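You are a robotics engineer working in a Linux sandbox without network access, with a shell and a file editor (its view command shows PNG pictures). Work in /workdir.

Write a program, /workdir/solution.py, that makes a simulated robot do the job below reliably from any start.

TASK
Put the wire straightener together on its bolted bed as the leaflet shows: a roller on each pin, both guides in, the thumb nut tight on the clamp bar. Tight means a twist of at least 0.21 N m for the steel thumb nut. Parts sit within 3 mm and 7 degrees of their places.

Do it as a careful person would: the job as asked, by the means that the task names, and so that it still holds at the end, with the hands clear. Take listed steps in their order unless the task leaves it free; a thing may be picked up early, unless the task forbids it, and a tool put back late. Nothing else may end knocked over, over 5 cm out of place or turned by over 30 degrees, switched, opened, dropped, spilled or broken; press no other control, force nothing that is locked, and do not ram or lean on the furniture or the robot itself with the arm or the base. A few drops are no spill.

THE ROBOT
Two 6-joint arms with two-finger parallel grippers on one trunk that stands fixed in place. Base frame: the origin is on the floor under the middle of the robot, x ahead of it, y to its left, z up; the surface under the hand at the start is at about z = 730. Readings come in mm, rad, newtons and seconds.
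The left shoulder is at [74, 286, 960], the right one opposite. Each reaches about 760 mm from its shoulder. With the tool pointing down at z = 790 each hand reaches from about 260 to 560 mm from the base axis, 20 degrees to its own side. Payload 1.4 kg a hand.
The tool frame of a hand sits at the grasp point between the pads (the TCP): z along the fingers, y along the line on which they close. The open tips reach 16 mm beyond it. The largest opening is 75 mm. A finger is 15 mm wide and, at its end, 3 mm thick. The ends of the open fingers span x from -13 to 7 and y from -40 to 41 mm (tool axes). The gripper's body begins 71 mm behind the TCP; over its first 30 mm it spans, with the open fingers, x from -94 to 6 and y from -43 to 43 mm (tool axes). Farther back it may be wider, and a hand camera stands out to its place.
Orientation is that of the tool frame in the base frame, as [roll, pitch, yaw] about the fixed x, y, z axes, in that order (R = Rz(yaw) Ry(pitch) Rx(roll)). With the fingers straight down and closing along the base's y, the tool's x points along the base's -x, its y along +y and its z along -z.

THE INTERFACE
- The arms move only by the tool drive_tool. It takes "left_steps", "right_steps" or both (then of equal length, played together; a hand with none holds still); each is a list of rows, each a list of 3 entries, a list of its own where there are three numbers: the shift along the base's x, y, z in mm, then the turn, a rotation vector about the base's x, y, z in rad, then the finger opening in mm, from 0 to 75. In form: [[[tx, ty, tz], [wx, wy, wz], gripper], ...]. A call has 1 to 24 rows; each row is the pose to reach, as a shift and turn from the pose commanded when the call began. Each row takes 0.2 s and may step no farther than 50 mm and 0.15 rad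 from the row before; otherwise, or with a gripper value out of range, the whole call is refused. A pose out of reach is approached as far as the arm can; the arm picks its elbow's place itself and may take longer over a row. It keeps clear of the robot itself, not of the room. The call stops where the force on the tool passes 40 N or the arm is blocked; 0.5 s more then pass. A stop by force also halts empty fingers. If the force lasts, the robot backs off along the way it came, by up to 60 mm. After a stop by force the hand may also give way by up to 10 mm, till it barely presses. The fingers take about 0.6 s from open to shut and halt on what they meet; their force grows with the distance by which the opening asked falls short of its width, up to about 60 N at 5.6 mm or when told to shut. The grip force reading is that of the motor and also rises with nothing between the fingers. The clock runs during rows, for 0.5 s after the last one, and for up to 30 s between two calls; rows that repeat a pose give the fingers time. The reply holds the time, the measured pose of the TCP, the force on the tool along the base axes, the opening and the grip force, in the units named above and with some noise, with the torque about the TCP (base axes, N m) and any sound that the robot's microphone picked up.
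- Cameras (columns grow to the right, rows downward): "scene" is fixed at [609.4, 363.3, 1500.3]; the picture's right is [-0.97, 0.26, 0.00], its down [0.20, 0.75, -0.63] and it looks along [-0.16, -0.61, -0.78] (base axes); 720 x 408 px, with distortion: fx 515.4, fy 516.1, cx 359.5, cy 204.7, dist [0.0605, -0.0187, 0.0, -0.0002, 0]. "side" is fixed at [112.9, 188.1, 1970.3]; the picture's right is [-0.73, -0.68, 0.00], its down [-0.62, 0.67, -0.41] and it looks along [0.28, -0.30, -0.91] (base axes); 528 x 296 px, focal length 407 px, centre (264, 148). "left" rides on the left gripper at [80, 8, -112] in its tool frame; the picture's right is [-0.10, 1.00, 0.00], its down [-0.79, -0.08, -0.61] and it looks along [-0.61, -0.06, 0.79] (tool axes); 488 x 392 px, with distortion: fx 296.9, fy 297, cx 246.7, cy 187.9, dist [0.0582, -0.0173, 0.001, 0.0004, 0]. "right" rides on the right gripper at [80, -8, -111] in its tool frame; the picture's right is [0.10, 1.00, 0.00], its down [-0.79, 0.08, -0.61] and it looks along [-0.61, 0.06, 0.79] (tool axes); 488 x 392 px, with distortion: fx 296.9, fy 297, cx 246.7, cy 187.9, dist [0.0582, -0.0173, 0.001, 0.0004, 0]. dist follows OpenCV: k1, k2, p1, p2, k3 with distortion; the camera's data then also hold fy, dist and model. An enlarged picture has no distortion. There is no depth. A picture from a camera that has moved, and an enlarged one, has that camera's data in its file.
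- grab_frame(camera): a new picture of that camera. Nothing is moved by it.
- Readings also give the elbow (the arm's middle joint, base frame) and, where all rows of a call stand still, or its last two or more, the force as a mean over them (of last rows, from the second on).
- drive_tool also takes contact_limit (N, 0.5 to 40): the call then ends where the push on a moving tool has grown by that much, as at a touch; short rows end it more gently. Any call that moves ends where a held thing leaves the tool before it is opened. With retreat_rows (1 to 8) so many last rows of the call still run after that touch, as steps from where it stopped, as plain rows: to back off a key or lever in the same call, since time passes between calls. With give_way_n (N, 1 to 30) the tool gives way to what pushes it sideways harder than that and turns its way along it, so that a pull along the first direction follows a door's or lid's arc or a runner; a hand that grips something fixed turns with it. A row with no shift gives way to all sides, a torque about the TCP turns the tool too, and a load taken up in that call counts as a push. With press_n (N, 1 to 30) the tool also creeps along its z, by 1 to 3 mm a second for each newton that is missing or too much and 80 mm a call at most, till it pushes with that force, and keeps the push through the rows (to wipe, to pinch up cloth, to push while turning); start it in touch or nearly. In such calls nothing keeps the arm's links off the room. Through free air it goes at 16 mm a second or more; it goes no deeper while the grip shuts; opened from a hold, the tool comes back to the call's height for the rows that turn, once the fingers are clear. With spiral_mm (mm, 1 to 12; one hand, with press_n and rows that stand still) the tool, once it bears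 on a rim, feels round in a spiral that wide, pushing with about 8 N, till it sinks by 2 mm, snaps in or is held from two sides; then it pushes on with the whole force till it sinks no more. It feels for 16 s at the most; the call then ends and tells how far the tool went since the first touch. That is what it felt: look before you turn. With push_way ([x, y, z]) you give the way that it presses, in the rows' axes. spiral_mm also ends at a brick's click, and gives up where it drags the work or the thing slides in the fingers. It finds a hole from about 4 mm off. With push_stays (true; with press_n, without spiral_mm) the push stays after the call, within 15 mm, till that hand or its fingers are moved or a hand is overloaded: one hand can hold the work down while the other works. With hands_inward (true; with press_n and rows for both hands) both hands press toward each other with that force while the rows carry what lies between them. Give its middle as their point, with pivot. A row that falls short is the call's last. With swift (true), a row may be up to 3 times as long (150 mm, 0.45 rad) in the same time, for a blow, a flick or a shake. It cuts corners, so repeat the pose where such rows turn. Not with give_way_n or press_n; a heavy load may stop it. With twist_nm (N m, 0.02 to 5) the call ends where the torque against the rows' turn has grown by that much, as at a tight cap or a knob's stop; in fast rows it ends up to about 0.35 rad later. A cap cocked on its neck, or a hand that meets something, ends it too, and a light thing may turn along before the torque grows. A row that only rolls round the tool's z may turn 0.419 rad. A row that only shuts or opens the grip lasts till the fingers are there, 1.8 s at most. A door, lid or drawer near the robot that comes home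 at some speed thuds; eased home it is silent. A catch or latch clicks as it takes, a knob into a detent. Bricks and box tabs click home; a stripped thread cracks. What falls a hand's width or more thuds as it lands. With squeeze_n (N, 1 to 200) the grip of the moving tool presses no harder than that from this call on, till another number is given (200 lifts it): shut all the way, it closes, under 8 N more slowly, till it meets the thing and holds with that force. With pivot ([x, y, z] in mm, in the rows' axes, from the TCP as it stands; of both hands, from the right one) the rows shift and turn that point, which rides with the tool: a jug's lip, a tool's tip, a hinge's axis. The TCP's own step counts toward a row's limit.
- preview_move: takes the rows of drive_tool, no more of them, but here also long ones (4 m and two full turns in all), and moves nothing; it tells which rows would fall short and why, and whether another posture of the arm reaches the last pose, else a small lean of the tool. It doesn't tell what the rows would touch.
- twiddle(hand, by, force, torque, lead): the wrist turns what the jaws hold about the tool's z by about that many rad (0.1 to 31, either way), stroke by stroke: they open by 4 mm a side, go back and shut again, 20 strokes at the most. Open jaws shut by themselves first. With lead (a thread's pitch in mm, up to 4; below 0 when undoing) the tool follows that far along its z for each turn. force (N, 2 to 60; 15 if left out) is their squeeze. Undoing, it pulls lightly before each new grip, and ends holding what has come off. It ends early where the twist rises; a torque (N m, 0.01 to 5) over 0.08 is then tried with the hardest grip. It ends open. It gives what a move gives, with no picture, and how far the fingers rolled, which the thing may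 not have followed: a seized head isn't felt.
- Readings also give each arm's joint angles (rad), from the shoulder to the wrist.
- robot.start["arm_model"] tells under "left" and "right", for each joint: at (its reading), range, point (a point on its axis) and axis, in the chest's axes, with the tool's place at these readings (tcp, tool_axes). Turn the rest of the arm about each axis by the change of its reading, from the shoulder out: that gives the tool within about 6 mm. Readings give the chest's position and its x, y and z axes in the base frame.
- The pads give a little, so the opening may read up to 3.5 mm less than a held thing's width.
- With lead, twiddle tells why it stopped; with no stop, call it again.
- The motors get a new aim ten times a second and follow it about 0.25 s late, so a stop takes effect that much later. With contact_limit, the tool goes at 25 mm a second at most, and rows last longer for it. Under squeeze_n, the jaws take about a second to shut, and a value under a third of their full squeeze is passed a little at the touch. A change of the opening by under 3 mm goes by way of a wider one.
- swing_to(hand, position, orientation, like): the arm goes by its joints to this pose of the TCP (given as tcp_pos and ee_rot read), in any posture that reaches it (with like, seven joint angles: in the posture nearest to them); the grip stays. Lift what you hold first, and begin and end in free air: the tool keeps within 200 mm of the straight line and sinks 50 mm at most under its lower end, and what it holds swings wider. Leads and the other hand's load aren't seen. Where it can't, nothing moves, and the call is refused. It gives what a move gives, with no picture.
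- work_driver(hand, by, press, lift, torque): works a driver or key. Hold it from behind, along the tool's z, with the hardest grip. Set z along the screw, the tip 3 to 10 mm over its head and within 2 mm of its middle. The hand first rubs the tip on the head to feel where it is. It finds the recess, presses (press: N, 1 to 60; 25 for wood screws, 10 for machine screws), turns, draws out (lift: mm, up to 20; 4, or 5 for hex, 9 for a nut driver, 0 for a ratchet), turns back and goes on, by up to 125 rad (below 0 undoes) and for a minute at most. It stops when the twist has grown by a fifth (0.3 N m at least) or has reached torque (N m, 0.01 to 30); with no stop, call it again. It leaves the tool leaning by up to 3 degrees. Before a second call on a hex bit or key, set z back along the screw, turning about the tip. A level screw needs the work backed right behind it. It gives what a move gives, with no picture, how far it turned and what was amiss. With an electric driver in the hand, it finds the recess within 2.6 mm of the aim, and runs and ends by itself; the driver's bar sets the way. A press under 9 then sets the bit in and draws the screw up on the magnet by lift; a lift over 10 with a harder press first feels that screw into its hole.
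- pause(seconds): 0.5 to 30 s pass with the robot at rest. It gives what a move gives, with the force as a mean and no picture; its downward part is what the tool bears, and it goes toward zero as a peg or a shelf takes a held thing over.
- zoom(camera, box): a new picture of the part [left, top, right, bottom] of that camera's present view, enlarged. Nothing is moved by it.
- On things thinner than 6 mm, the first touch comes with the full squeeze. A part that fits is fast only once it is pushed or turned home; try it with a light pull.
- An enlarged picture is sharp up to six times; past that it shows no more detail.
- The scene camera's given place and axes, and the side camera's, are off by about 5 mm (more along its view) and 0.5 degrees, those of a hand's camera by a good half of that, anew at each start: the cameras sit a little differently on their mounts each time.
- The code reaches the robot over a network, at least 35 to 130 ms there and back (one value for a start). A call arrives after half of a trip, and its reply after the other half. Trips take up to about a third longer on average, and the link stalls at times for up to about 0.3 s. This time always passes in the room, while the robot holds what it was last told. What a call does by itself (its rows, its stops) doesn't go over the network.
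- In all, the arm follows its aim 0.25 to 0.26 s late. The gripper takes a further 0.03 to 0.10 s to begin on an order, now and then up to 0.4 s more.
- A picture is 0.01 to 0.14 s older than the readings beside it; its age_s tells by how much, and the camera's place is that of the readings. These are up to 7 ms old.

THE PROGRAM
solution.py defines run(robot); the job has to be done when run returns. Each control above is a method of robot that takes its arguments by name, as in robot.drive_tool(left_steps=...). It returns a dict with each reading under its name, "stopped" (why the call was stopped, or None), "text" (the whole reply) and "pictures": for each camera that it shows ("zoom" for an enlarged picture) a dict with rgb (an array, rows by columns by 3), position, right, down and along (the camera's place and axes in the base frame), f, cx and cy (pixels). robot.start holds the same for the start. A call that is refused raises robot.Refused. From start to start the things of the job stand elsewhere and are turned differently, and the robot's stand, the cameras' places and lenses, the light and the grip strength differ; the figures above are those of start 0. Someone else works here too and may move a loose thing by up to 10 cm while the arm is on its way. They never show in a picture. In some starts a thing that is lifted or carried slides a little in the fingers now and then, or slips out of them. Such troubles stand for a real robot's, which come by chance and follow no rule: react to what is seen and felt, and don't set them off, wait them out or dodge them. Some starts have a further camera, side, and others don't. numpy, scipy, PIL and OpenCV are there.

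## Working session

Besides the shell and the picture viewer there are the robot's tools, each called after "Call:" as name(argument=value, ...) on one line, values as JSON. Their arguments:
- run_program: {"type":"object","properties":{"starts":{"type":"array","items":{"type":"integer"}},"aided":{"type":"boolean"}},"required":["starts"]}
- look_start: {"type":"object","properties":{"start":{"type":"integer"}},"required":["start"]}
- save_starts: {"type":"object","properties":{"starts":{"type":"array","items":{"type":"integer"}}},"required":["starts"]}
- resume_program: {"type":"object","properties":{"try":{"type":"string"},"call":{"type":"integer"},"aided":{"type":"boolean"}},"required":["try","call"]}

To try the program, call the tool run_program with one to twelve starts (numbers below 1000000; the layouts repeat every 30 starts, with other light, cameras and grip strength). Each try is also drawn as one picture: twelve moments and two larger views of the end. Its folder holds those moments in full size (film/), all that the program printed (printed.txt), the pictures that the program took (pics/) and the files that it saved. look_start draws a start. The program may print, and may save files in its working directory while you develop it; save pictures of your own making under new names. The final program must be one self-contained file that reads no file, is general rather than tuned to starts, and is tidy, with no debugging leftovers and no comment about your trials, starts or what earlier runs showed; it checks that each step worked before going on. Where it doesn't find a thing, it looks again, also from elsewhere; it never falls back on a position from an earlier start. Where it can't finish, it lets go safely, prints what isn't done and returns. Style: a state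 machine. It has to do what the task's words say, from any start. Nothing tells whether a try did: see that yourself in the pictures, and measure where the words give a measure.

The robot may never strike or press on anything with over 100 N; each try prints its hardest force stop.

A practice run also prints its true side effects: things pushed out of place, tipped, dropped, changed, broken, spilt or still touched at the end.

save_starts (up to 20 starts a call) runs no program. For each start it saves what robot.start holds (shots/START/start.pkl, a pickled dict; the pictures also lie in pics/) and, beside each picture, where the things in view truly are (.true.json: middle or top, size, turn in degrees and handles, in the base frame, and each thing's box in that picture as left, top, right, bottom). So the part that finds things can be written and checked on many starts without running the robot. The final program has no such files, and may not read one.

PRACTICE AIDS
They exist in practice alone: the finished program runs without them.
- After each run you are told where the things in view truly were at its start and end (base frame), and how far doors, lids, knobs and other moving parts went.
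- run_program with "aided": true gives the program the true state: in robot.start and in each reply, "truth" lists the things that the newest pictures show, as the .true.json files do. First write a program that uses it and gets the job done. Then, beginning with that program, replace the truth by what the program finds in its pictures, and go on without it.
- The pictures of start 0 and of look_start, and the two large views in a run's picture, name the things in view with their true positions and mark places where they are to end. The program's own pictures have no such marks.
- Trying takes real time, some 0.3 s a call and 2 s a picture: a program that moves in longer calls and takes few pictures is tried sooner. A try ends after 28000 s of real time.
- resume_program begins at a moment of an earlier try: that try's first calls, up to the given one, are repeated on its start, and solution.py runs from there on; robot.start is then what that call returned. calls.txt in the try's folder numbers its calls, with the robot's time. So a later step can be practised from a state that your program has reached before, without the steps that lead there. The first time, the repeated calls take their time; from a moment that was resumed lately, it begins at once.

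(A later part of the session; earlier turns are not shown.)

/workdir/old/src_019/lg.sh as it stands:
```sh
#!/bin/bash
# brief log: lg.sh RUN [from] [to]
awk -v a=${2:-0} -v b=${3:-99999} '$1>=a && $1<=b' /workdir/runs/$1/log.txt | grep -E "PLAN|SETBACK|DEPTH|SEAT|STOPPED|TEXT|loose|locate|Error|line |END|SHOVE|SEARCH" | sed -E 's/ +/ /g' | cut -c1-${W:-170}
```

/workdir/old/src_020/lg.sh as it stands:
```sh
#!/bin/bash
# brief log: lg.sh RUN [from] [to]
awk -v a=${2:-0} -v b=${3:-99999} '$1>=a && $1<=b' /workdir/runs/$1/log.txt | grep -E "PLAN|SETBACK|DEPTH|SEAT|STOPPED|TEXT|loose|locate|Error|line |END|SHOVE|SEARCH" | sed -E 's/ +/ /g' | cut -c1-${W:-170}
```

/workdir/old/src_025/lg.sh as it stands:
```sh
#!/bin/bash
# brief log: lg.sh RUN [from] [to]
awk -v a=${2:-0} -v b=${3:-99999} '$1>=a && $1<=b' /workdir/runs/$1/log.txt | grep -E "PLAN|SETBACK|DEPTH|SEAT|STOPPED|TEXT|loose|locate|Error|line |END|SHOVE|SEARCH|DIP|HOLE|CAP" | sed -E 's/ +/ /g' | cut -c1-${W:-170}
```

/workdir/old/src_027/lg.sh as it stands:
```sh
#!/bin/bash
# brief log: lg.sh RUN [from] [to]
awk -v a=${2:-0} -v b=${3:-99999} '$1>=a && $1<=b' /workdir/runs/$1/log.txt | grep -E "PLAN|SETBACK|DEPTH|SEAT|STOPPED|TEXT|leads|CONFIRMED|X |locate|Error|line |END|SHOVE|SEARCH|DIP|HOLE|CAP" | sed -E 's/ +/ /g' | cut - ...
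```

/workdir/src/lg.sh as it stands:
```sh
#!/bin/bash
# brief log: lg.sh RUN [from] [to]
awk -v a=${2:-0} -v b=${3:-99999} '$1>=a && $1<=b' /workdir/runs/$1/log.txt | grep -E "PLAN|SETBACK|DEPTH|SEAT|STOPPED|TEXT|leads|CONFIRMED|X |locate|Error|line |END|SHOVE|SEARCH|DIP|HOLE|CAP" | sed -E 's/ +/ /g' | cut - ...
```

Call:
run_program(starts=[3,6,9], aided=true)

```text
start 3: the program ran to its end; ended at 924 s after 589 calls; force stops 0; side effects: none; picture: runs/028_start3/film.png
truly, at the start (base frame, mm): slide block middle [490.0, 196.0, 738.0], turned 35.0 degrees; axle pin middle [401.0, -220.0, 763.0], turned -93.0 degrees; grooved roller middle [431.0, 57.0, 737.0], turned -86.0 degrees; axle pin middle [439.0, -222.0, 763.0], turned -93.0 degrees; grooved roller middle [425.0, -154.0, 737.0], turned -127.0 degrees; axle pin middle [476.0, -224.0, 763.0], turned -93.0 degrees; grooved roller middle [532.0, -350.0, 737.0], turned 98.0 degrees; axle pin middle [514.0, -226.0, 763.0], turned -93.0 degrees; grooved roller middle [306.0, -259.0, 737.0], turned 4.0 degrees; axle pin middle [552.0, -228.0, 763.0], turned -93.0 degrees; grooved roller middle [403.0, -7.0, 737.0], turned -56.0 degrees; wire guide middle [600.0, -278.0, 748.0], turned -119.0 degrees; wire guide middle [326.0, 8.0, 748.0], turned 48.0 degrees; clamp bar middle [235.0, -166.0, 736.0], turned 4.0 degrees; steel thumb nut middle [267.0, -74.0, 737.0], turned 90.0 degrees; pin rack middle [476.0, -224.0, 743.0], turned -93.0 degrees
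truly, at the end (base frame, mm): slide block middle [523.0, -20.0, 748.0], turned -90.0 degrees; axle pin middle [483.0, 32.0, 761.0], turned -60.0 degrees; grooved roller middle [484.0, 32.0, 763.0], turned -68.0 degrees; axle pin middle [483.0, -72.0, 761.0], turned -72.0 degrees; grooved roller middle [483.0, -20.0, 763.0], turned -107.0 degrees; axle pin middle [483.0, -20.0, 761.0], turned -72.0 degrees; grooved roller middle [514.0, 7.0, 763.0], turned 138.0 degrees; axle pin middle [514.0, -46.0, 761.0], turned -70.0 degrees; grooved roller middle [483.0, -72.0, 763.0], turned -26.0 degrees; axle pin middle [514.0, 7.0, 761.0], turned -60.0 degrees; grooved roller middle [514.0, -46.0, 763.0], turned -77.0 degrees; wire guide middle [498.0, 79.0, 758.0], turned -91.0 degrees; wire guide middle [499.0, -119.0, 758.0], turned 90.0 degrees; clamp bar middle [557.0, -20.0, 762.0], turned 91.0 degrees; steel thumb nut middle [558.0, -20.0, 775.0], turned 154.0 degrees; brown reel box inner wall middle [268.0, 530.0, 731.0], turned to -0.0 degrees (shut 90.0, open 0.0)
truly, parts that move: brown reel box inner wall turns from 90 (shut) to 0 (open) degrees: -0 at the start, -0 to -0 on the way, -0 at the end

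start 6: the program ran to its end; ended at 1205 s after 791 calls; force stops 0; side effects: none; picture: runs/028_start6/film.png
truly, at the start (base frame, mm): slide block middle [645.0, 238.0, 738.0], turned -123.0 degrees; axle pin middle [434.0, -195.0, 763.0], turned -110.0 degrees; grooved roller middle [677.0, -251.0, 737.0], turned -66.0 degrees; axle pin middle [470.0, -209.0, 763.0], turned -110.0 degrees; grooved roller middle [684.0, -105.0, 737.0], turned 180.0 degrees; axle pin middle [506.0, -222.0, 763.0], turned -110.0 degrees; grooved roller middle [364.0, -250.0, 737.0], turned 56.0 degrees; axle pin middle [541.0, -235.0, 763.0], turned -110.0 degrees; grooved roller middle [508.0, -314.0, 737.0], turned 7.0 degrees; axle pin middle [577.0, -248.0, 763.0], turned -110.0 degrees; grooved roller middle [309.0, -366.0, 737.0], turned -101.0 degrees; wire guide middle [696.0, 14.0, 748.0], turned 78.0 degrees; wire guide middle [429.0, 6.0, 748.0], turned 118.0 degrees; clamp bar middle [351.0, 41.0, 736.0], turned 51.0 degrees; steel thumb nut middle [330.0, -128.0, 737.0], turned -146.0 degrees; pin rack middle [506.0, -222.0, 743.0], turned -110.0 degrees
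truly, at the end (base frame, mm): slide block middle [573.0, -20.0, 748.0], turned -90.0 degrees; axle pin middle [564.0, 6.0, 761.0], turned -94.0 degrees; grooved roller middle [534.0, -72.0, 763.0], turned -37.0 degrees; axle pin middle [533.0, -20.0, 761.0], turned -92.0 degrees; grooved roller middle [534.0, 32.0, 763.0], turned 169.0 degrees; axle pin middle [564.0, -46.0, 761.0], turned -91.0 degrees; grooved roller middle [564.0, -46.0, 763.0], turned 75.0 degrees; axle pin middle [534.0, 32.0, 761.0], turned -79.0 degrees; grooved roller middle [565.0, 6.0, 763.0], turned 38.0 degrees; axle pin middle [533.0, -72.0, 761.0], turned -90.0 degrees; grooved roller middle [533.0, -20.0, 763.0], turned -11.0 degrees; wire guide middle [548.0, 79.0, 758.0], turned 91.0 degrees; wire guide middle [549.0, -119.0, 758.0], turned 90.0 degrees; clamp bar middle [607.0, -21.0, 762.0], turned 90.0 degrees; steel thumb nut middle [608.0, -20.0, 775.0], turned -167.0 degrees; pin rack middle [506.0, -222.0, 743.0], turned -110.0 degrees
Setback in INSERT: the slide block does not go in

start 9: the program ran to its end; ended at 1013 s after 623 calls; force stops 0; side effects: none; picture: runs/028_start9/film.png
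truly, at the start (base frame, mm): slide block middle [267.0, 68.0, 738.0], turned -158.0 degrees; axle pin middle [438.0, 26.0, 763.0], turned -43.0 degrees; grooved roller middle [648.0, -26.0, 737.0], turned -38.0 degrees; axle pin middle [464.0, 53.0, 763.0], turned -43.0 degrees; grooved roller middle [523.0, 19.0, 737.0], turned 55.0 degrees; axle pin middle [490.0, 81.0, 763.0], turned -43.0 degrees; grooved roller middle [684.0, 72.0, 737.0], turned -122.0 degrees; axle pin middle [516.0, 109.0, 763.0], turned -43.0 degrees; grooved roller middle [489.0, -45.0, 737.0], turned 82.0 degrees; axle pin middle [542.0, 136.0, 763.0], turned -43.0 degrees; grooved roller middle [312.0, -14.0, 737.0], turned 118.0 degrees; wire guide middle [399.0, 115.0, 748.0], turned -115.0 degrees; wire guide middle [621.0, 102.0, 748.0], turned 109.0 degrees; clamp bar middle [586.0, -67.0, 736.0], turned -173.0 degrees; steel thumb nut middle [270.0, 237.0, 737.0], turned -95.0 degrees; pin rack middle [490.0, 81.0, 743.0], turned -43.0 degrees
truly, at the end (base frame, mm): slide block middle [419.0, 250.0, 748.0], turned -45.0 degrees; axle pin middle [394.0, 262.0, 761.0], turned -9.0 degrees; grooved roller middle [428.0, 185.0, 763.0], turned -9.0 degrees; axle pin middle [431.0, 225.0, 761.0], turned -21.0 degrees; grooved roller middle [431.0, 225.0, 763.0], turned 46.0 degrees; axle pin middle [391.0, 222.0, 761.0], turned -27.0 degrees; grooved roller middle [355.0, 259.0, 763.0], turned -152.0 degrees; axle pin middle [428.0, 185.0, 761.0], turned -36.0 degrees; grooved roller middle [391.0, 222.0, 763.0], turned 93.0 degrees; axle pin middle [355.0, 258.0, 761.0], turned -32.0 degrees; grooved roller middle [394.0, 262.0, 763.0], turned 178.0 degrees; wire guide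 middle [472.0, 162.0, 758.0], turned -44.0 degrees; wire guide middle [332.0, 302.0, 758.0], turned 135.0 degrees; clamp bar middle [445.0, 275.0, 762.0], turned 136.0 degrees; steel thumb nut middle [444.0, 275.0, 775.0], turned 59.0 degrees; green reel middle [173.0, 449.0, 740.0], turned -45.0 degrees
Setback in CHOOSE: no roller can be brought to its place
```

```bash
cd /workdir; cp -r src old/src_028; grep -n "SETBACK\|STOPPED\|TEXT\|ROOM\|PLAN\|END" runs/028_start6/log.txt | cut -c1-220 | head -30; grep "DEPTH\|TOUCH" runs/028_start6/log.txt | cut -c1-200 | head -70
```

```text
2:   2    0.0   ROOM -318.0 -432.0 (171.0 -52.0 0.0 yaw 4 lean 0.0)
34:  35   57.4   PLAN slide block left cost 19.9 width 44 pick (76.5 259.0 26.1 yaw -123 lean 50.0) place (-168.8 180.3 26.1 yaw -165 lean 50.0) STOPOVER
57:  52  105.5   PLAN slide block right cost 8.1 width 44 pick (-176.5 178.3 26.1 yaw -165 lean 50.0) place (2.9 -6.8 44.1 yaw -90 lean 50.0) seat
196: 162  243.3   SETBACK Setback in INSERT: the slide block does not go in truth [-10.2  -0.6  47. ] yaw -90 tilt 0
199: 163  245.6   PLAN slide block right cost 14.2 width 45 pick (-172.7 180.6 27.7 yaw -165 lean 52.5) place (-173.7 143.9 23.5 yaw -119 lean 52.6) STOPOVER
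209: 170  258.0   PLAN slide block right cost 10.4 width 44 pick (-177.0 137.9 26.7 yaw -120 lean 45.0) place (2.9 -14.0 44.7 yaw -90 lean 45.0) seat
267: 215  312.0   TEXT right hand out of reach, approached as far as the arm can: row 1 (row 1: the arm can't take that pose from this posture; short by 0.0 mm and 0.052 rad)
293: 237  344.5   PLAN clamp bar right cost 4.4 width 22 pick (-223.3 64.6 20.1 yaw 141 lean 40.0) place (32.8 -0.0 48.1 yaw 180 lean 40.0) seat
332: 267  383.9   PLAN thumb nut right cost 1.8 width 29 pick (-242.6 -111.7 22.0 yaw -130 lean 35.0) place (34.2 -2.2 72.1 yaw -150 lean 35.0) seat
477: 425  733.4   PLAN thumb nut right cost 0.0 width 30 pick (32.6 -2.6 59.2 yaw -154 lean 45.0) place (32.6 -2.6 59.2 yaw -154 lean 45.0) seat
479: 425  733.4   PLAN pin right cost 1.1 width 10 pick (-139.4 -176.2 57.1 yaw -170 lean 30.0) place (-10.3 24.2 57.3 yaw -150 lean 30.1) seat
515: 450  767.0   PLAN pin right cost 0.6 width 10 pick (-67.2 -202.5 57.3 yaw -170 lean 25.0) place (-8.9 -26.8 57.4 yaw -150 lean 25.1) seat
551: 475  801.2   PLAN pin right cost 0.5 width 10 pick (-102.8 -189.3 57.3 yaw -170 lean 25.0) place (-38.8 -1.3 57.4 yaw -150 lean 25.0) seat
586: 500  833.3   PLAN pin right cost 0.2 width 10 pick (5.1 -228.9 57.4 yaw -170 lean 20.0) place (-37.9 -52.9 57.4 yaw -150 lean 19.9) seat
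641: 541  883.4   PLAN pin right cost 0.9 width 10 pick (-32.4 -215.9 57.3 yaw -170 lean 30.0) place (-39.2 49.7 57.3 yaw -140 lean 30.0) seat
676: 566  915.5   PLAN roller right cost 1.3 width 32 pick (-65.4 -294.7 20.8 yaw -180 lean 30.0) place (-9.8 24.8 60.8 yaw -150 lean 30.0) seat
711: 590  947.0   PLAN roller right cost 0.7 width 32 pick (-208.0 -230.0 20.9 yaw -170 lean 25.0) place (-9.1 -26.9 60.9 yaw -150 lean 25.0) seat
746: 614  978.0   PLAN roller right cost 1.0 width 32 pick (-262.5 -343.6 20.8 yaw 120 lean 25.0) place (-38.8 -1.3 60.9 yaw -150 lean 25.0) seat
795: 649 1024.0   PLAN roller right cost 1.8 width 32 pick (103.0 -231.9 20.5 yaw -180 lean 35.0) place (-40.3 -54.2 60.6 yaw -150 lean 35.0) seat
830: 673 1053.8   PLAN roller right cost 3.7 width 32 pick (109.5 -88.5 19.7 yaw -150 lean 45.0) place (-42.1 49.9 59.7 yaw -160 lean 45.0) seat
866: 698 1084.1   PLAN guide right cost 0.4 width 10 pick (-141.9 26.0 39.0 yaw -151 lean 15.0) place (-22.3 -99.0 51.1 yaw 180 lean 15.0) seat
903: 725 1116.2   PLAN guide left cost 15.6 width 16 pick (120.8 38.5 36.6 yaw 140 lean 55.0) place (-145.3 5.3 36.7 yaw 135 lean 55.0) STOPOVER
922: 739 1145.2   PLAN guide left cost 3.9 width 10 pick (122.1 33.1 36.7 yaw 168 lean 56.1) place (-143.2 3.3 36.6 yaw 137 lean 56.1) STOPOVER
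932: 746 1156.1   PLAN guide left cost 0.5 width 10 pick (-141.2 1.2 39.2 yaw 135 lean 20.0) place (-23.2 99.0 51.2 yaw -180 lean 20.0) seat
988: 791 1205.2 END cpu 71
  72  140.9   DEPTH block try 0 aim [0. 0.] seen -0.4 [2.6 2.5] kin 0.7 truth [-7.2  2.4 34. ] yaw -90 tilt 2
  74  143.0   TOUCH [2.6 2.4 0.4] -> [2.6 2.4 0.4] farness 0.0
  80  149.8   DEPTH block try 1 aim [-1. -1.] seen 0.1 [4.  0.9] kin 2.1 truth [-5.2  1.4 34. ] yaw -90 tilt 1
  82  151.8   TOUCH [ 4.1  0.7 -0.2] -> [ 4.1  0.7 -0.2] farness 0.0
  88  158.9   DEPTH block try 2 aim [-2.  -1.4] seen 0.3 [2.5 0.9] kin 2.4 truth [-7.2  1.4 34. ] yaw -90 tilt 2
  90  161.0   TOUCH [ 2.5  1.1 -0.3] -> [ 2.5  1.1 -0.3] farness 0.0
  96  168.3   DEPTH block try 3 aim [-3.  -1.9] seen -0.5 [-2.6 -2. ] kin 0.7 truth [-12.2  -1.6  35. ] yaw -91 tilt 1
  98  170.2   TOUCH [-2.7 -1.9  0.5] -> [-2.7 -1.9  0.5] farness 0.0
 104  178.0   DEPTH block try 4 aim [-2. -1.] seen -0.0 [3.7 3.5] kin 0.7 truth [-6.2  3.4 34. ] yaw -89 tilt 2
 106  180.1   TOUCH [3.7 3.6 0. ] -> [3.7 3.6 0. ] farness 0.0
 112  187.1   DEPTH block try 5 aim [-3. -2.] seen 0.1 [ 2.9 -0.8] kin 1.6 truth [-6.2 -0.6 34. ] yaw -90 tilt 1
 114  189.1   TOUCH [ 3.  -1.  -0.1] -> [ 3.  -1.  -0.1] farness 0.0
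 120  196.2   DEPTH block try 6 aim [-4.  -1.5] seen -0.5 [-3.6 -1.2] kin 0.6 truth [-13.2  -0.6  35. ] yaw -90 tilt 1
 122  198.1   TOUCH [-3.7 -1.1  0.5] -> [-3.7 -1.1  0.5] farness 0.0
 128  205.4   DEPTH block try 7 aim [-3.  -0.9] seen -0.0 [2. 2.] kin 1.0 truth [-7.2  2.4 34. ] yaw -90 tilt 2
 130  207.5   TOUCH [2. 2. 0.] -> [2. 2. 0.] farness 0.0
 136  214.4   DEPTH block try 8 aim [-4.  -1.9] seen 0.3 [-3.7 -1.7] kin 1.7 truth [-13.2  -1.6  34. ] yaw -90 tilt 1
 138  216.5   TOUCH [-3.7 -1.7 -0.2] -> [-3.7 -1.7 -0.2] farness 0.0
 144  223.5   DEPTH block try 9 aim [-3.  -1.1] seen -0.6 [-1.2 -1.1] kin 0.6 truth [-10.2  -1.6  35. ] yaw -90 tilt 1
 146  225.3   TOUCH [-1.3 -1.4  0.6] -> [-1.3 -1.4  0.6] farness 0.0
 152  232.4   DEPTH block try 10 aim [-2.1 -0.3] seen 0.1 [-1.3 -0.1] kin 2.2 truth [-10.2   0.4  34. ] yaw -90 tilt 0
 154  234.5   TOUCH [-1.3 -0.1 -0.2] -> [-1.3 -0.1 -0.2] farness 0.0
 160  241.2   DEPTH block try 11 aim [-1.3 -0.3] seen 0.2 [3.2 0.9] kin 3.1 truth [-6.2  1.4 34. ] yaw -90 tilt 1
 162  243.3   TOUCH [ 3.3  0.6 -0.2] -> [ 3.3  0.6 -0.2] farness 0.0
 188  281.8   DEPTH block try 0 aim [0. 0.] seen -0.2 [2.7 1.3] kin 0.9 truth [-7.2  1.4 34. ] yaw -90 tilt 2
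 190  283.8   TOUCH [2.6 1.7 0.3] -> [2.6 1.7 0.3] farness 0.0
 196  290.5   DEPTH block try 1 aim [-1.  -0.9] seen -0.1 [-0.7  0.2] kin 1.7 truth [-10.2   0.4  34. ] yaw -91 tilt 0
 198  292.6   TOUCH [-0.7  0.   0.2] -> [-0.7  0.   0.2] farness 0.0
 204  299.6   DEPTH block try 2 aim [-0.1 -0.9] seen -0.1 [ 2.2 -0.4] kin 2.4 truth [-7.2 -0.6 34. ] yaw -90 tilt 1
 206  301.7   TOUCH [ 2.2 -0.5  0.1] -> [ 2.2 -0.5  0.1] farness 0.0
 212  308.6   DEPTH block try 3 aim [-1.  -0.7] seen 7.8 [-0.2 -0.6] kin 8.2 truth [-9.2 -0.6 26. ] yaw -91 tilt 1
 214  310.3   DEPTH block try 3 aim [-1.  -0.7] seen 8.3 [ 0.2 -0.4] kin 8.9 truth [-9.2 -0.6 25. ] yaw -91 tilt 1
 257  373.0   DEPTH bar try 0 aim [0. 0.] seen 3.3 [-1.4 -0.1] kin 5.1 truth [24.8  0.1 54. ] yaw 90 tilt 1
 259  374.8   DEPTH bar try 0 aim [0. 0.] seen 7.9 [-1.3 -0.8] kin 9.5 truth [24.8 -0.9 50. ] yaw 90 tilt 1
 261  377.6   DEPTH bar try 0 aim [0. 0.] seen 25.5 [-1.  -0.5] kin 26.7 truth [24.8 -0.9 32. ] yaw 90 tilt 0
 284  408.6   DEPTH nut try 0 aim [0. 0.] seen 6.5 [-0.4 -0.6] kin 6.3 truth [25.8  0.1 53. ] yaw -140 tilt 0
 443  759.8   DEPTH pin try 0 aim [0. 0.] seen 7.2 [0.4 0.1] kin 7.3 truth [-18.   27.5  39. ] yaw -93 tilt 1
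 445  761.8   DEPTH pin try 0 aim [0. 0.] seen 15.5 [ 0.5 -0.3] kin 15.7 truth [-18.   26.5  31. ] yaw -93 tilt 1
 468  793.9   DEPTH pin try 0 aim [0. 0.] seen 7.3 [ 0.2 -0.3] kin 7.5 truth [-18.4 -24.5  39. ] yaw -90 tilt 1
 470  796.0   DEPTH pin try 0 aim [0. 0.] seen 15.2 [ 0.2 -0.2] kin 15.8 truth [-18.4 -24.5  31. ] yaw -90 tilt 1
 493  827.0   DEPTH pin try 0 aim [0. 0.] seen 7.4 [-0.6 -0.4] kin 7.3 truth [-48.2   0.7  39. ] yaw -91 tilt 1
 495  829.1   DEPTH pin try 0 aim [0. 0.] seen 15.0 [-0.6 -0.5] kin 15.1 truth [-48.2   0.7  31. ] yaw -91 tilt 0
 518  859.0   DEPTH pin try 0 aim [0. 0.] seen -1.3 [4.5 2.2] kin 0.6 truth [-43.6 -48.4  47. ] yaw -90 tilt 0
 520  861.0   TOUCH [4.7 2.2 1.5] -> [5.9 3.  0. ] farness -1.3
 526  867.8   DEPTH pin try 1 aim [-1. -1.] seen 0.1 [-1.1 -1.7] kin 2.2 truth [-50.6 -53.3  47. ] yaw -90 tilt 2
 528  869.9   TOUCH [-2.8 -2.8  1.5] -> [-1.6 -2.  -0. ] farness -1.3
 534  877.0   DEPTH pin try 2 aim [-0.2 -0. ] seen 7.0 [-0.3  0.3] kin 8.5 truth [-48.6 -51.3  40. ] yaw -90 tilt 1
 536  879.1   DEPTH pin try 2 aim [-0.2 -0. ] seen 14.6 [-0.3  0.2] kin 16.1 truth [-48.6 -51.3  32. ] yaw -90 tilt 1
 559  908.3   DEPTH pin try 0 aim [0. 0.] seen 8.5 [0.6 0.3] kin 8.4 truth [-47.8  52.7  39. ] yaw -81 tilt 1
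 561  910.4   DEPTH pin try 0 aim [0. 0.] seen 16.1 [0.4 0. ] kin 16.4 truth [-47.8  52.7  31. ] yaw -81 tilt 1
 583  941.0   DEPTH roller try 0 aim [0. 0.] seen 7.0 [ 0.6 -0.8] kin 6.9 truth [-18.   25.5  52. ] yaw 37 tilt 0
 585  942.9   DEPTH roller try 0 aim [0. 0.] seen 14.0 [1.  0.1] kin 13.9 truth [-17.   26.4  45. ] yaw 37 tilt 0
 607  972.0   DEPTH roller try 0 aim [0. 0.] seen 7.6 [0.7 0.4] kin 8.0 truth [-17.4 -24.6  51. ] yaw 75 tilt 0
 609  973.8   DEPTH roller try 0 aim [0. 0.] seen 14.4 [0.8 0.6] kin 14.5 truth [-17.4 -24.6  45. ] yaw 75 tilt 0
 634 1009.2   DEPTH roller try 0 aim [0. 0.] seen 0.3 [0.9 0.5] kin 1.7 truth [-48.2   0.7  59. ] yaw -11 tilt 1
 636 1011.3   TOUCH [ 0.8  0.3 -0.2] -> [ 0.8  0.3 -0.2] farness 0.0
 642 1018.2   DEPTH roller try 1 aim [-0.6 -0.2] seen 7.9 [-0.8 -0.4] kin 7.8 truth [-49.2   0.7  51. ] yaw -11 tilt 0
 644 1020.0   DEPTH roller try 1 aim [-0.6 -0.2] seen 14.8 [-0.8 -0.9] kin 14.8 truth [-49.2  -0.3  44. ] yaw -11 tilt 1
 666 1047.7   DEPTH roller try 0 aim [0. 0.] seen 9.4 [-1.1 -0.9] kin 9.3 truth [-49.6 -52.3  49. ] yaw -36 tilt 0
 668 1049.6   DEPTH roller try 0 aim [0. 0.] seen 14.4 [-1.3 -0.5] kin 14.7 truth [-50.6 -52.3  44. ] yaw -36 tilt 0
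 691 1077.6   DEPTH roller try 0 aim [0. 0.] seen 5.2 [1.7 1.1] kin 5.4 truth [-47.8  52.7  54. ] yaw 169 tilt 0
 693 1079.5   DEPTH roller try 0 aim [0. 0.] seen 14.5 [1.4 0.9] kin 14.7 truth [-47.8  52.7  44. ] yaw 169 tilt 0
 718 1110.0   DEPTH guide try 0 aim [0. 0.] seen 6.5 [0.4 0.3] kin 6.6 truth [-34.  -98.4  38. ] yaw 88 tilt 1
 720 1112.0   DEPTH guide try 0 aim [0. 0.] seen 14.7 [0.6 0.2] kin 15.1 truth [-34.  -98.4  29. ] yaw 89 tilt 1
 764 1179.6   DEPTH guide try 0 aim [0. 0.] seen 9.2 [ 0.4 -0.2] kin 8.0 truth [-32.5  99.6  35. ] yaw 91 tilt 2
 766 1181.7   DEPTH guide try 0 aim [0. 0.] seen 15.6 [ 0.3 -0.2] kin 15.5 truth [-32.5  99.6  28. ] yaw 91 tilt 2
```

```bash
cd /workdir; grep -n "SETBACK\|STOPPED\|TEXT\|ROOM\|PLAN\|END\|leads\|things\|CONFIRMED" runs/028_start9/log.txt | cut -c1-260; grep "DEPTH\|TOUCH" runs/028_start9/log.txt | cut -c1-200
```

```text
2:   2    0.0   ROOM -318.0 -432.0 (115.0 18.0 0.0 yaw -10 lean 0.0)
30:  34   56.4   leads missing
31:  34   56.4   things rac -67,-170,13 0.75; blo -233,-22,8 0.79; ree -31,315,10 0.51; pin -143,-172,33 0.73; pin -105,-171,33 0.70; pin -29,-169,33 0.69; pin -67,-170,33 0.68; pin 9,-168,33 0.66; nut -112,97,7 0.81; rol 64,-313,7 0.80; rol -31,-357,7 0.80; b
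33:  34   56.4   PLAN slide block left cost 5.6 width 44 pick (-224.8 -25.0 27.7 yaw -24 lean 15.0) place (2.9 8.8 45.8 yaw 90 lean 15.0) seat
90:  79  139.0   PLAN clamp bar left cost 7.4 width 50 pick (-108.8 -337.7 18.9 yaw 142 lean 50.0) place (38.0 6.8 46.9 yaw 90 lean 50.0) seat
126: 106  177.1   PLAN thumb nut left cost 0.4 width 29 pick (-112.2 96.6 21.0 yaw 60 lean 10.0) place (38.1 -0.1 72.0 yaw 130 lean 10.0) seat
228: 235  483.6   PLAN thumb nut left cost 0.0 width 30 pick (39.9 -2.2 59.3 yaw 132 lean 5.0) place (39.9 -2.2 59.3 yaw 132 lean 5.0) seat
230: 235  483.6   PLAN pin left cost 0.1 width 10 pick (-142.8 -171.8 56.5 yaw 100 lean 10.0) place (-7.1 26.0 57.0 yaw 139 lean 10.2) seat
278: 269  535.9   PLAN pin left cost 0.1 width 10 pick (-104.8 -170.7 56.6 yaw 100 lean 10.0) place (-6.9 -26.1 57.0 yaw 119 lean 9.9) seat
325: 302  583.4   PLAN pin left cost 0.1 width 10 pick (-66.8 -169.9 56.6 yaw 100 lean 10.0) place (-36.4 -0.1 57.0 yaw 119 lean 10.0) seat
370: 335  628.1   PLAN pin left cost 0.1 width 10 pick (-29.1 -168.0 56.9 yaw 110 lean 15.0) place (-36.9 -51.3 57.2 yaw 119 lean 15.0) seat
425: 376  679.6   PLAN pin left cost 0.1 width 10 pick (8.9 -167.1 57.0 yaw 110 lean 15.0) place (-37.0 52.7 57.2 yaw 129 lean 15.1) seat
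461: 402  713.7   PLAN roller left cost 0.1 width 32 pick (-259.3 -110.6 20.3 yaw 70 lean 10.0) place (-6.9 25.9 60.5 yaw 130 lean 10.0) seat
497: 427  749.9   PLAN roller left cost 0.4 width 32 pick (-87.5 -235.2 20.8 yaw 100 lean 20.0) place (-6.9 -24.3 60.9 yaw 90 lean 20.0) seat
535: 454  785.3   PLAN roller left cost 0.7 width 32 pick (-156.3 -254.8 20.8 yaw 90 lean 25.0) place (-36.9 2.6 60.9 yaw 100 lean 25.0) seat
571: 479  817.1   PLAN roller right cost 3.0 width 32 pick (-36.7 -354.9 19.5 yaw 160 lean 45.0) place (-42.4 -53.0 59.7 yaw -170 lean 45.0) seat
608: 505  855.6   SETBACK Setback in CHOOSE: no roller can be brought to its place truth [-41.6 -50.5  33. ] yaw -54 tilt 0
615: 518  866.7   leads rol 64,-313,7 0.80; rol~ 69,1,16 0.39; rol~ -293,205,16 0.43; missing roller
616: 518  866.7   things ree -31,315,10 0.51; gui -107,-81,18 0.77; gui 40,-248,18 0.75; rac -65,-169,13 0.77;
624: 524  895.7   CONFIRMED rol 66,-315,8 0.77;truth [  60.3 -311.2    7. ] yaw -167 tilt 0
626: 524  895.7   PLAN roller left cost 11.4 width 32 pick (61.9 -310.5 20.8 yaw 130 lean 45.0) place (-37.6 57.9 59.7 yaw 100 lean 44.9) seat
662: 549  927.0   PLAN guide left cost 0.6 width 10 pick (-106.8 -80.8 38.7 yaw 111 lean 10.0) place (-21.3 -99.0 50.8 yaw 180 lean 10.0) seat
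696: 573  957.6   PLAN guide left cost 3.6 width 10 pick (35.5 -245.7 38.6 yaw 158 lean 40.0) place (-26.7 99.0 50.6 yaw 180 lean 39.9) seat
757: 623 1012.5 END cpu 107
  56  114.8   DEPTH block try 0 aim [0. 0.] seen 1.3 [-0.9 -0.5] kin 2.4 truth [-2.8  1.2 34. ] yaw -90 tilt 1
  58  116.9   TOUCH [-1.4 -0.3 -0.5] -> [-1.4 -0.3 -0.5] farness 0.0
  64  123.7   DEPTH block try 1 aim [0.9 0.2] seen 1.3 [0.2 0. ] kin 3.3 truth [-2.1  1.9 33. ] yaw -89 tilt 2
  66  125.8   TOUCH [ 0.4  0.2 -0.8] -> [ 0.4  0.2 -0.8] farness 0.0
  72  133.0   DEPTH block try 2 aim [0.3 0. ] seen 7.9 [-0.2  0.2] kin 7.8 truth [-2.1  1.9 26. ] yaw -90 tilt 1
  74  134.7   DEPTH block try 2 aim [0.3 0. ] seen 9.0 [-0.5  0.4] kin 9.0 truth [-2.8  2.6 25. ] yaw -90 tilt 1
  96  164.7   DEPTH bar try 0 aim [0. 0.] seen 6.7 [-0.4 -0.1] kin 6.6 truth [32.5  1.3 51. ] yaw 89 tilt 1
  98  167.6   DEPTH bar try 0 aim [0. 0.] seen 19.5 [-0.2 -0.4] kin 20.9 truth [32.5  1.3 39. ] yaw 89 tilt 1
 100  170.5   DEPTH bar try 0 aim [0. 0.] seen 26.0 [-0.4 -0.1] kin 26.1 truth [32.5  1.3 32. ] yaw 92 tilt 1
 124  207.8   DEPTH nut try 0 aim [0. 0.] seen -0.7 [-0.4  2.9] kin 0.9 truth [33.2  4.8 60. ] yaw 45 tilt 1
 126  209.6   TOUCH [-0.4  2.9  0.7] -> [-0.4  2.9  0.7] farness 0.0
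 132  216.5   DEPTH nut try 1 aim [ 0.2 -1. ] seen 5.9 [-0.2 -0.2] kin 6.7 truth [33.2  2.  53. ] yaw 46 tilt 0
 254  520.0   DEPTH pin try 0 aim [0. 0.] seen -0.2 [-0.6  0.8] kin 1.3 truth [-12.8  28.1  47. ] yaw -55 tilt 0
 256  522.1   TOUCH [-0.6  1.   0.4] -> [-0.5  0.8  0. ] farness -0.3
 262  529.2   DEPTH pin try 1 aim [ 0.5 -0.9] seen 5.5 [ 0.8 -0.5] kin 6.3 truth [-12.1  27.3  41. ] yaw -55 tilt 0
 264  531.4   DEPTH pin try 1 aim [ 0.5 -0.9] seen 15.3 [ 1.1 -0. ] kin 16.2 truth [-11.4  28.1  32. ] yaw -55 tilt 0
 287  567.8   DEPTH pin try 0 aim [0. 0.] seen 1.4 [-0.7 -0.6] kin 2.8 truth [-13.3 -23.6  47. ] yaw -67 tilt 1
 289  569.9   TOUCH [-0.7 -0.6 -1. ] -> [-1.   0.1 -0. ] farness 0.5
 295  576.9   DEPTH pin try 1 aim [ 1. -0.] seen 7.3 [ 1.1 -0.5] kin 7.1 truth [-11.2 -24.3  40. ] yaw -67 tilt 1
 297  579.0   DEPTH pin try 1 aim [ 1. -0.] seen 16.1 [ 1.  -0.3] kin 15.8 truth [-11.2 -24.3  31. ] yaw -67 tilt 1
 320  612.3   DEPTH pin try 0 aim [0. 0.] seen 1.5 [-1.1  0.7] kin 2.9 truth [-43.8   3.9  47. ] yaw -72 tilt 1
 322  614.4   TOUCH [-0.7  0.1 -2.4] -> [-1.4  1.7  0. ] farness 2.3
 328  621.3   DEPTH pin try 1 aim [ 0.7 -0.8] seen 8.2 [ 0.6 -0.4] kin 8.1 truth [-41.7   1.8  39. ] yaw -71 tilt 1
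 330  623.3   DEPTH pin try 1 aim [ 0.7 -0.8] seen 16.1 [ 0.3 -0.3] kin 16.0 truth [-41.7   1.8  31. ] yaw -71 tilt 1
 353  655.6   DEPTH pin try 0 aim [0. 0.] seen -1.7 [ 0.2 -0.4] kin 0.1 truth [-40.8 -52.6  47. ] yaw -80 tilt 0
 355  657.5   TOUCH [ 0.6 -1.1  0.7] -> [ 0.8 -1.6  0. ] farness 1.7
 361  664.4   DEPTH pin try 1 aim [-0.4  1.1] seen -0.2 [-0.7  1.5] kin 2.0 truth [-42.3 -48.4  47. ] yaw -80 tilt 0
 363  666.5   TOUCH [-0.9  2.   0.9] -> [-0.7  1.4  0. ] farness 1.7
 369  673.1   DEPTH pin try 2 aim [-0.1  0.2] seen 6.2 [ 0.5 -0.1] kin 7.2 truth [-41.6 -50.5  41. ] yaw -81 tilt 0
 371  675.2   DEPTH pin try 2 aim [-0.1  0.2] seen 15.3 [0.2 0.1] kin 16.3 truth [-41.6 -50.5  32. ] yaw -81 tilt 0
 395  706.4   DEPTH pin try 0 aim [0. 0.] seen 8.4 [-0.4  0.7] kin 8.5 truth [-41.9  52.7  37. ] yaw -73 tilt 0
 397  708.5   DEPTH pin try 0 aim [0. 0.] seen 14.4 [-0.7  1. ] kin 14.7 truth [-41.9  54.1  31. ] yaw -73 tilt 0
 420  744.0   DEPTH roller try 0 aim [0. 0.] seen 7.5 [ 0.3 -0.7] kin 7.4 truth [-11.4  26.6  51. ] yaw 133 tilt 0
 422  745.9   DEPTH roller try 0 aim [0. 0.] seen 14.0 [ 0.5 -0.5] kin 13.6 truth [-11.4  26.6  45. ] yaw 133 tilt 0
 447  779.3   DEPTH roller try 0 aim [0. 0.] seen 6.5 [0.  0.7] kin 7.2 truth [-11.2 -25.7  52. ] yaw 1 tilt 1
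 449  781.2   DEPTH roller try 0 aim [0. 0.] seen 13.0 [-0.3  1.2] kin 14.0 truth [-11.9 -25.   45. ] yaw 1 tilt 1
 472  811.0   DEPTH roller try 0 aim [0. 0.] seen 7.1 [-0.6 -1.2] kin 7.1 truth [-42.4  -0.3  52. ] yaw 48 tilt 0
 474  813.0   DEPTH roller try 0 aim [0. 0.] seen 13.8 [-0.9 -0.5] kin 14.0 truth [-42.4   1.1  45. ] yaw 48 tilt 0
 498  849.9   DEPTH roller try 0 aim [0. 0.] seen 5.1 [-0.1 -1.1] kin 6.3 truth [-41.6 -51.9  54. ] yaw -55 tilt 0
 500  851.8   DEPTH roller try 0 aim [0. 0.] seen 10.5 [ 0.8 -0.9] kin 11.6 truth [-40.8 -51.2  48. ] yaw -55 tilt 0
 542  921.1   DEPTH roller try 0 aim [0. 0.] seen 7.1 [-0.7  0.6] kin 7.0 truth [-43.3  54.1  52. ] yaw -197 tilt 0
 544  923.0   DEPTH roller try 0 aim [0. 0.] seen 14.0 [-0.4  0.9] kin 14.2 truth [-42.6  54.8  45. ] yaw -197 tilt 0
 566  951.2   DEPTH guide try 0 aim [0. 0.] seen 7.6 [0.9 0. ] kin 7.6 truth [-26.6 -97.9  37. ] yaw -89 tilt 1
 568  953.2   DEPTH guide try 0 aim [0. 0.] seen 16.2 [ 1. -0.] kin 16.1 truth [-26.6 -97.9  29. ] yaw -89 tilt 1
 591  982.9   DEPTH guide try 0 aim [0. 0.] seen 7.0 [ 0.8 -0.1] kin 6.7 truth [-26.4 100.8  37. ] yaw 91 tilt 1
 593  984.9   DEPTH guide try 0 aim [0. 0.] seen 15.5 [ 0.7 -0.2] kin 15.4 truth [-26.4 100.8  29. ] yaw 91 tilt 1
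```

```bash
cd /workdir; W=190 src/lg.sh 028_start6 64 130 | grep -v "fit\|INSERT"
```

```text
 72 140.9 DEPTH block try 0 aim [0. 0.] seen -0.4 [2.6 2.5] kin 0.7 truth [-7.2 2.4 34. ] yaw -90 tilt 2
 80 149.8 DEPTH block try 1 aim [-1. -1.] seen 0.1 [4. 0.9] kin 2.1 truth [-5.2 1.4 34. ] yaw -90 tilt 1
 88 158.9 DEPTH block try 2 aim [-2. -1.4] seen 0.3 [2.5 0.9] kin 2.4 truth [-7.2 1.4 34. ] yaw -90 tilt 2
 96 168.3 DEPTH block try 3 aim [-3. -1.9] seen -0.5 [-2.6 -2. ] kin 0.7 truth [-12.2 -1.6 35. ] yaw -91 tilt 1
 104 178.0 DEPTH block try 4 aim [-2. -1.] seen -0.0 [3.7 3.5] kin 0.7 truth [-6.2 3.4 34. ] yaw -89 tilt 2
 112 187.1 DEPTH block try 5 aim [-3. -2.] seen 0.1 [ 2.9 -0.8] kin 1.6 truth [-6.2 -0.6 34. ] yaw -90 tilt 1
 120 196.2 DEPTH block try 6 aim [-4. -1.5] seen -0.5 [-3.6 -1.2] kin 0.6 truth [-13.2 -0.6 35. ] yaw -90 tilt 1
 128 205.4 DEPTH block try 7 aim [-3. -0.9] seen -0.0 [2. 2.] kin 1.0 truth [-7.2 2.4 34. ] yaw -90 tilt 2
```

```bash
cd /workdir; awk '$1>=64 && $1<=122' runs/028_start6/log.txt | grep -v "fit \|INSERT\|HOLD\|TOUCH" | cut -c1-175
```

```text
  64  132.9   travel r (2.7 -6.9 95.2 yaw -89 lean 50.6) miss [2.1 -7.6 -1.0 | -2.5 -0.5 -1.3] F [-7.7 -2.  -4.7] gap 43.7
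  65  132.9   camera pic 66 wide False sup 0.67 shown 0.41 [-1.2 -1.3 -2.1 | -0.5 0.2 0.1] sd [0.5 0.3 0.4 | 0.1 0.1 0.1]
  67  135.3   glide r (2.9 -7.0 62.8 yaw -89 lean 50.6) miss [1.7 -3.6 -2.1 | -1.7 -0.3 -0.5] F [-0.7 -0.2 -3.3] gap 43.7
  68  135.3   camera pic 69 wide False sup 0.65 shown 0.40 [1.0 -0.7 0.1 | -0.1 0.1 -0.1] sd [0.3 0.2 0.3 | 0.1 0.1 0.1]
  69  137.2   glide r (2.9 -7.0 57.8 yaw -89 lean 50.6) miss [1.3 -1.6 0.2 | -0.6 -0.2 -0.1] F [ 2.7 -0.7 -4. ] gap 43.7
  70  138.9   glide r (2.9 -7.0 52.8 yaw -89 lean 50.6) miss [0.8 0.2 -2.0 | -0.2 -0.2 -0.2] F [ 0.8 -0.3 -3.7] gap 43.7
  72  140.9   camera pic 73 wide False sup 0.64 shown 0.40 [1.0 -1.4 1.1 | 0.1 -0.1 -0.1] sd [0.3 0.2 0.2 | 0.1 0.1 0.1]
  72  140.9   DEPTH block try 0 aim [0. 0.] seen -0.4 [2.6 2.5] kin 0.7 truth [-7.2  2.4 34. ] yaw -90 tilt 2
  73  143.0   glide r (2.9 -7.0 63.8 yaw -89 lean 50.6) miss [0.4 2.2 -1.8 | 0.6 -0.0 0.3] F [ 6.3  1.5 -5.5] gap 43.7
  75  144.6   glide r (2.9 -6.9 62.8 yaw -89 lean 50.6) miss [1.3 1.8 0.1 | 0.4 0.2 0.3] F [ 3.7  1.1 -5.9] gap 43.7
  76  144.6   camera pic 77 wide False sup 0.64 shown 0.42 [-0.6 0.4 -1.5 | 0.1 0.1 0.0] sd [0.3 0.2 0.3 | 0.1 0.1 0.1]
  77  146.3   glide r (1.9 -7.9 57.8 yaw -89 lean 50.6) miss [-1.9 0.1 -1.3 | 0.2 0.5 0.1] F [ 7.8  1.6 -6.1] gap 43.7
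  78  147.7   glide r (1.9 -7.9 52.8 yaw -89 lean 50.6) miss [-1.6 -0.2 -1.7 | 0.2 0.1 -0.1] F [-0.7  0.3 -4.3] gap 43.7
  80  149.8   camera pic 81 wide False sup 0.63 shown 0.40 [0.3 -0.0 1.9 | 0.1 -0.2 -0.0] sd [0.3 0.2 0.2 | 0.1 0.1 0.1]
  80  149.8   DEPTH block try 1 aim [-1. -1.] seen 0.1 [4.  0.9] kin 2.1 truth [-5.2  1.4 34. ] yaw -90 tilt 1
  81  151.8   glide r (1.9 -7.9 63.8 yaw -89 lean 50.6) miss [0.7 0.2 2.8 | 0.0 -0.0 -0.0] F [-3.4 -1.2 -4.6] gap 43.7
  83  153.5   glide r (2.7 -6.7 62.8 yaw -89 lean 50.6) miss [-0.5 1.4 1.8 | 0.2 -0.1 0.2] F [ 3.4  1.  -5.1] gap 43.7
  84  153.5   camera pic 85 wide False sup 0.63 shown 0.43 [-0.2 -0.2 0.2 | -0.1 -0.1 0.1] sd [0.3 0.2 0.3 | 0.1 0.1 0.1]
  85  155.4   glide r (0.7 -8.1 57.8 yaw -89 lean 50.6) miss [-0.6 -0.6 -2.1 | -0.0 -0.0 0.0] F [ 6.   1.1 -5.5] gap 43.7
  86  156.8   glide r (0.7 -8.1 52.8 yaw -89 lean 50.6) miss [-0.1 -0.2 1.3 | -0.0 -0.2 0.0] F [-3.2 -1.8 -3.2] gap 43.7
  88  158.9   camera pic 89 wide False sup 0.64 shown 0.40 [0.8 -0.1 2.0 | 0.1 -0.2 -0.2] sd [0.3 0.2 0.2 | 0.1 0.1 0.1]
  88  158.9   DEPTH block try 2 aim [-2.  -1.4] seen 0.3 [2.5 0.9] kin 2.4 truth [-7.2  1.4 34. ] yaw -90 tilt 2
  89  161.0   glide r (0.7 -8.1 63.8 yaw -89 lean 50.6) miss [-0.8 -0.5 -4.1 | -0.3 0.6 0.0] F [-0.8  0.6 -6.9] gap 43.7
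  91  162.6   glide r (2.8 -7.0 62.8 yaw -89 lean 50.6) miss [2.7 0.5 3.2 | 0.0 -0.6 0.0] F [-7.7 -1.1 -4.1] gap 43.7
  92  162.6   camera pic 93 wide False sup 0.64 shown 0.42 [0.7 -0.2 1.1 | -0.0 -0.1 0.1] sd [0.3 0.2 0.3 | 0.1 0.1 0.1]
  93  164.8   glide r (-0.2 -8.9 57.8 yaw -89 lean 50.6) miss [-1.1 -0.6 -2.7 | -0.2 0.0 0.0] F [ 7.2  1.1 -6.2] gap 43.7
  94  166.3   glide r (-0.2 -8.9 52.8 yaw -89 lean 50.6) miss [1.0 -0.0 2.5 | -0.1 -0.4 -0.0] F [-6.1 -0.3 -4.4] gap 43.7
  96  168.3   camera pic 97 wide False sup 0.62 shown 0.41 [0.7 -1.2 1.1 | 0.2 -0.0 -0.2] sd [0.3 0.2 0.2 | 0.1 0.1 0.1]
  96  168.3   DEPTH block try 3 aim [-3.  -1.9] seen -0.5 [-2.6 -2. ] kin 0.7 truth [-12.2  -1.6  35. ] yaw -91 tilt 1
  97  170.2   glide r (-0.2 -8.9 63.8 yaw -89 lean 50.6) miss [0.2 0.6 -0.3 | 0.4 0.1 -0.3] F [ 6.5  1.5 -6.3] gap 43.7
  99  171.7   glide r (3.0 -7.0 62.8 yaw -89 lean 50.7) miss [-0.6 1.8 2.6 | -0.0 -0.1 0.1] F [-6.8 -3.  -3.4] gap 43.7
 100  171.7   camera pic 101 wide False sup 0.62 shown 0.43 [-0.1 0.0 0.2 | 0.1 0.1 -0.2] sd [0.3 0.2 0.3 | 0.1 0.1 0.1]
 101  173.9   glide r (1.0 -8.0 57.8 yaw -89 lean 50.7) miss [4.3 -1.0 4.3 | 0.2 -0.8 0.0] F [-0.6 -0.1 -3.6] gap 43.7
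 102  175.9   glide r (1.0 -8.0 52.8 yaw -89 lean 50.7) miss [-0.8 -0.6 -2.1 | -0.1 0.2 -0.2] F [ 4.3 -0.2 -1. ] gap 43.7
 104  178.0   camera pic 105 wide False sup 0.65 shown 0.40 [0.3 -0.7 0.7 | 0.1 -0.2 0.0] sd [0.3 0.2 0.2 | 0.1 0.1 0.1]
 104  178.0   DEPTH block try 4 aim [-2. -1.] seen -0.0 [3.7 3.5] kin 0.7 truth [-6.2  3.4 34. ] yaw -89 tilt 2
 105  180.1   glide r (1.0 -8.0 63.8 yaw -89 lean 50.7) miss [-1.6 0.4 -1.8 | 0.1 0.4 0.2] F [ 4.5  0.4 -5.7] gap 43.7
 107  181.7   glide r (3.0 -7.2 62.8 yaw -89 lean 50.8) miss [-1.8 -0.0 1.9 | 0.0 -0.0 0.1] F [-4.5 -1.3 -4.1] gap 43.7
 108  181.7   camera pic 109 wide False sup 0.62 shown 0.44 [-0.2 0.7 -0.2 | 0.1 -0.1 0.1] sd [0.3 0.2 0.3 | 0.1 0.1 0.1]
 109  183.5   glide r (0.0 -9.1 57.8 yaw -89 lean 50.8) miss [0.1 0.0 -2.0 | 0.1 -0.0 0.0] F [ 4.9  1.1 -4.8] gap 43.7
 110  185.0   glide r (0.0 -9.1 52.8 yaw -89 lean 50.8) miss [0.4 -0.4 0.2 | -0.1 -0.2 -0.1] F [ 1.   0.8 -4.5] gap 43.7
 112  187.1   camera pic 113 wide False sup 0.65 shown 0.40 [0.9 -1.3 1.5 | 0.0 -0.1 -0.2] sd [0.3 0.2 0.2 | 0.1 0.1 0.1]
 112  187.1   DEPTH block try 5 aim [-3. -2.] seen 0.1 [ 2.9 -0.8] kin 1.6 truth [-6.2 -0.6 34. ] yaw -90 tilt 1
 113  189.1   glide r (0.0 -9.1 63.8 yaw -89 lean 50.8) miss [-1.7 -0.1 -3.4 | -0.0 0.5 -0.1] F [ 5.3  1.4 -6.2] gap 43.7
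 115  190.6   glide r (2.9 -6.9 62.8 yaw -89 lean 50.8) miss [1.5 1.6 4.0 | 0.2 -0.4 0.2] F [-5.2 -1.8 -2.8] gap 43.7
 116  190.6   camera pic 117 wide False sup 0.65 shown 0.43 [0.1 -0.6 0.1 | -0.1 0.1 0.0] sd [0.3 0.2 0.3 | 0.1 0.1 0.1]
 117  192.9   glide r (-1.1 -8.4 57.8 yaw -89 lean 50.8) miss [-0.9 -0.5 -3.0 | -0.3 0.4 0.2] F [ 7.   1.  -5.6] gap 43.7
 118  194.2   glide r (-1.1 -8.4 52.8 yaw -89 lean 50.8) miss [-0.9 -0.1 -0.7 | -0.1 0.2 -0.0] F [ 6.   0.5 -4.8] gap 43.7
 120  196.2   camera pic 121 wide False sup 0.61 shown 0.42 [0.7 -1.7 1.0 | 0.2 -0.0 -0.3] sd [0.2 0.2 0.2 | 0.1 0.1 0.1]
 120  196.2   DEPTH block try 6 aim [-4.  -1.5] seen -0.5 [-3.6 -1.2] kin 0.6 truth [-13.2  -0.6  35. ] yaw -90 tilt 1
 121  198.1   glide r (-1.1 -8.4 63.8 yaw -89 lean 50.8) miss [-0.5 -0.5 -1.2 | 0.2 0.2 -0.1] F [ 5.1  2.3 -5.8] gap 43.7
```

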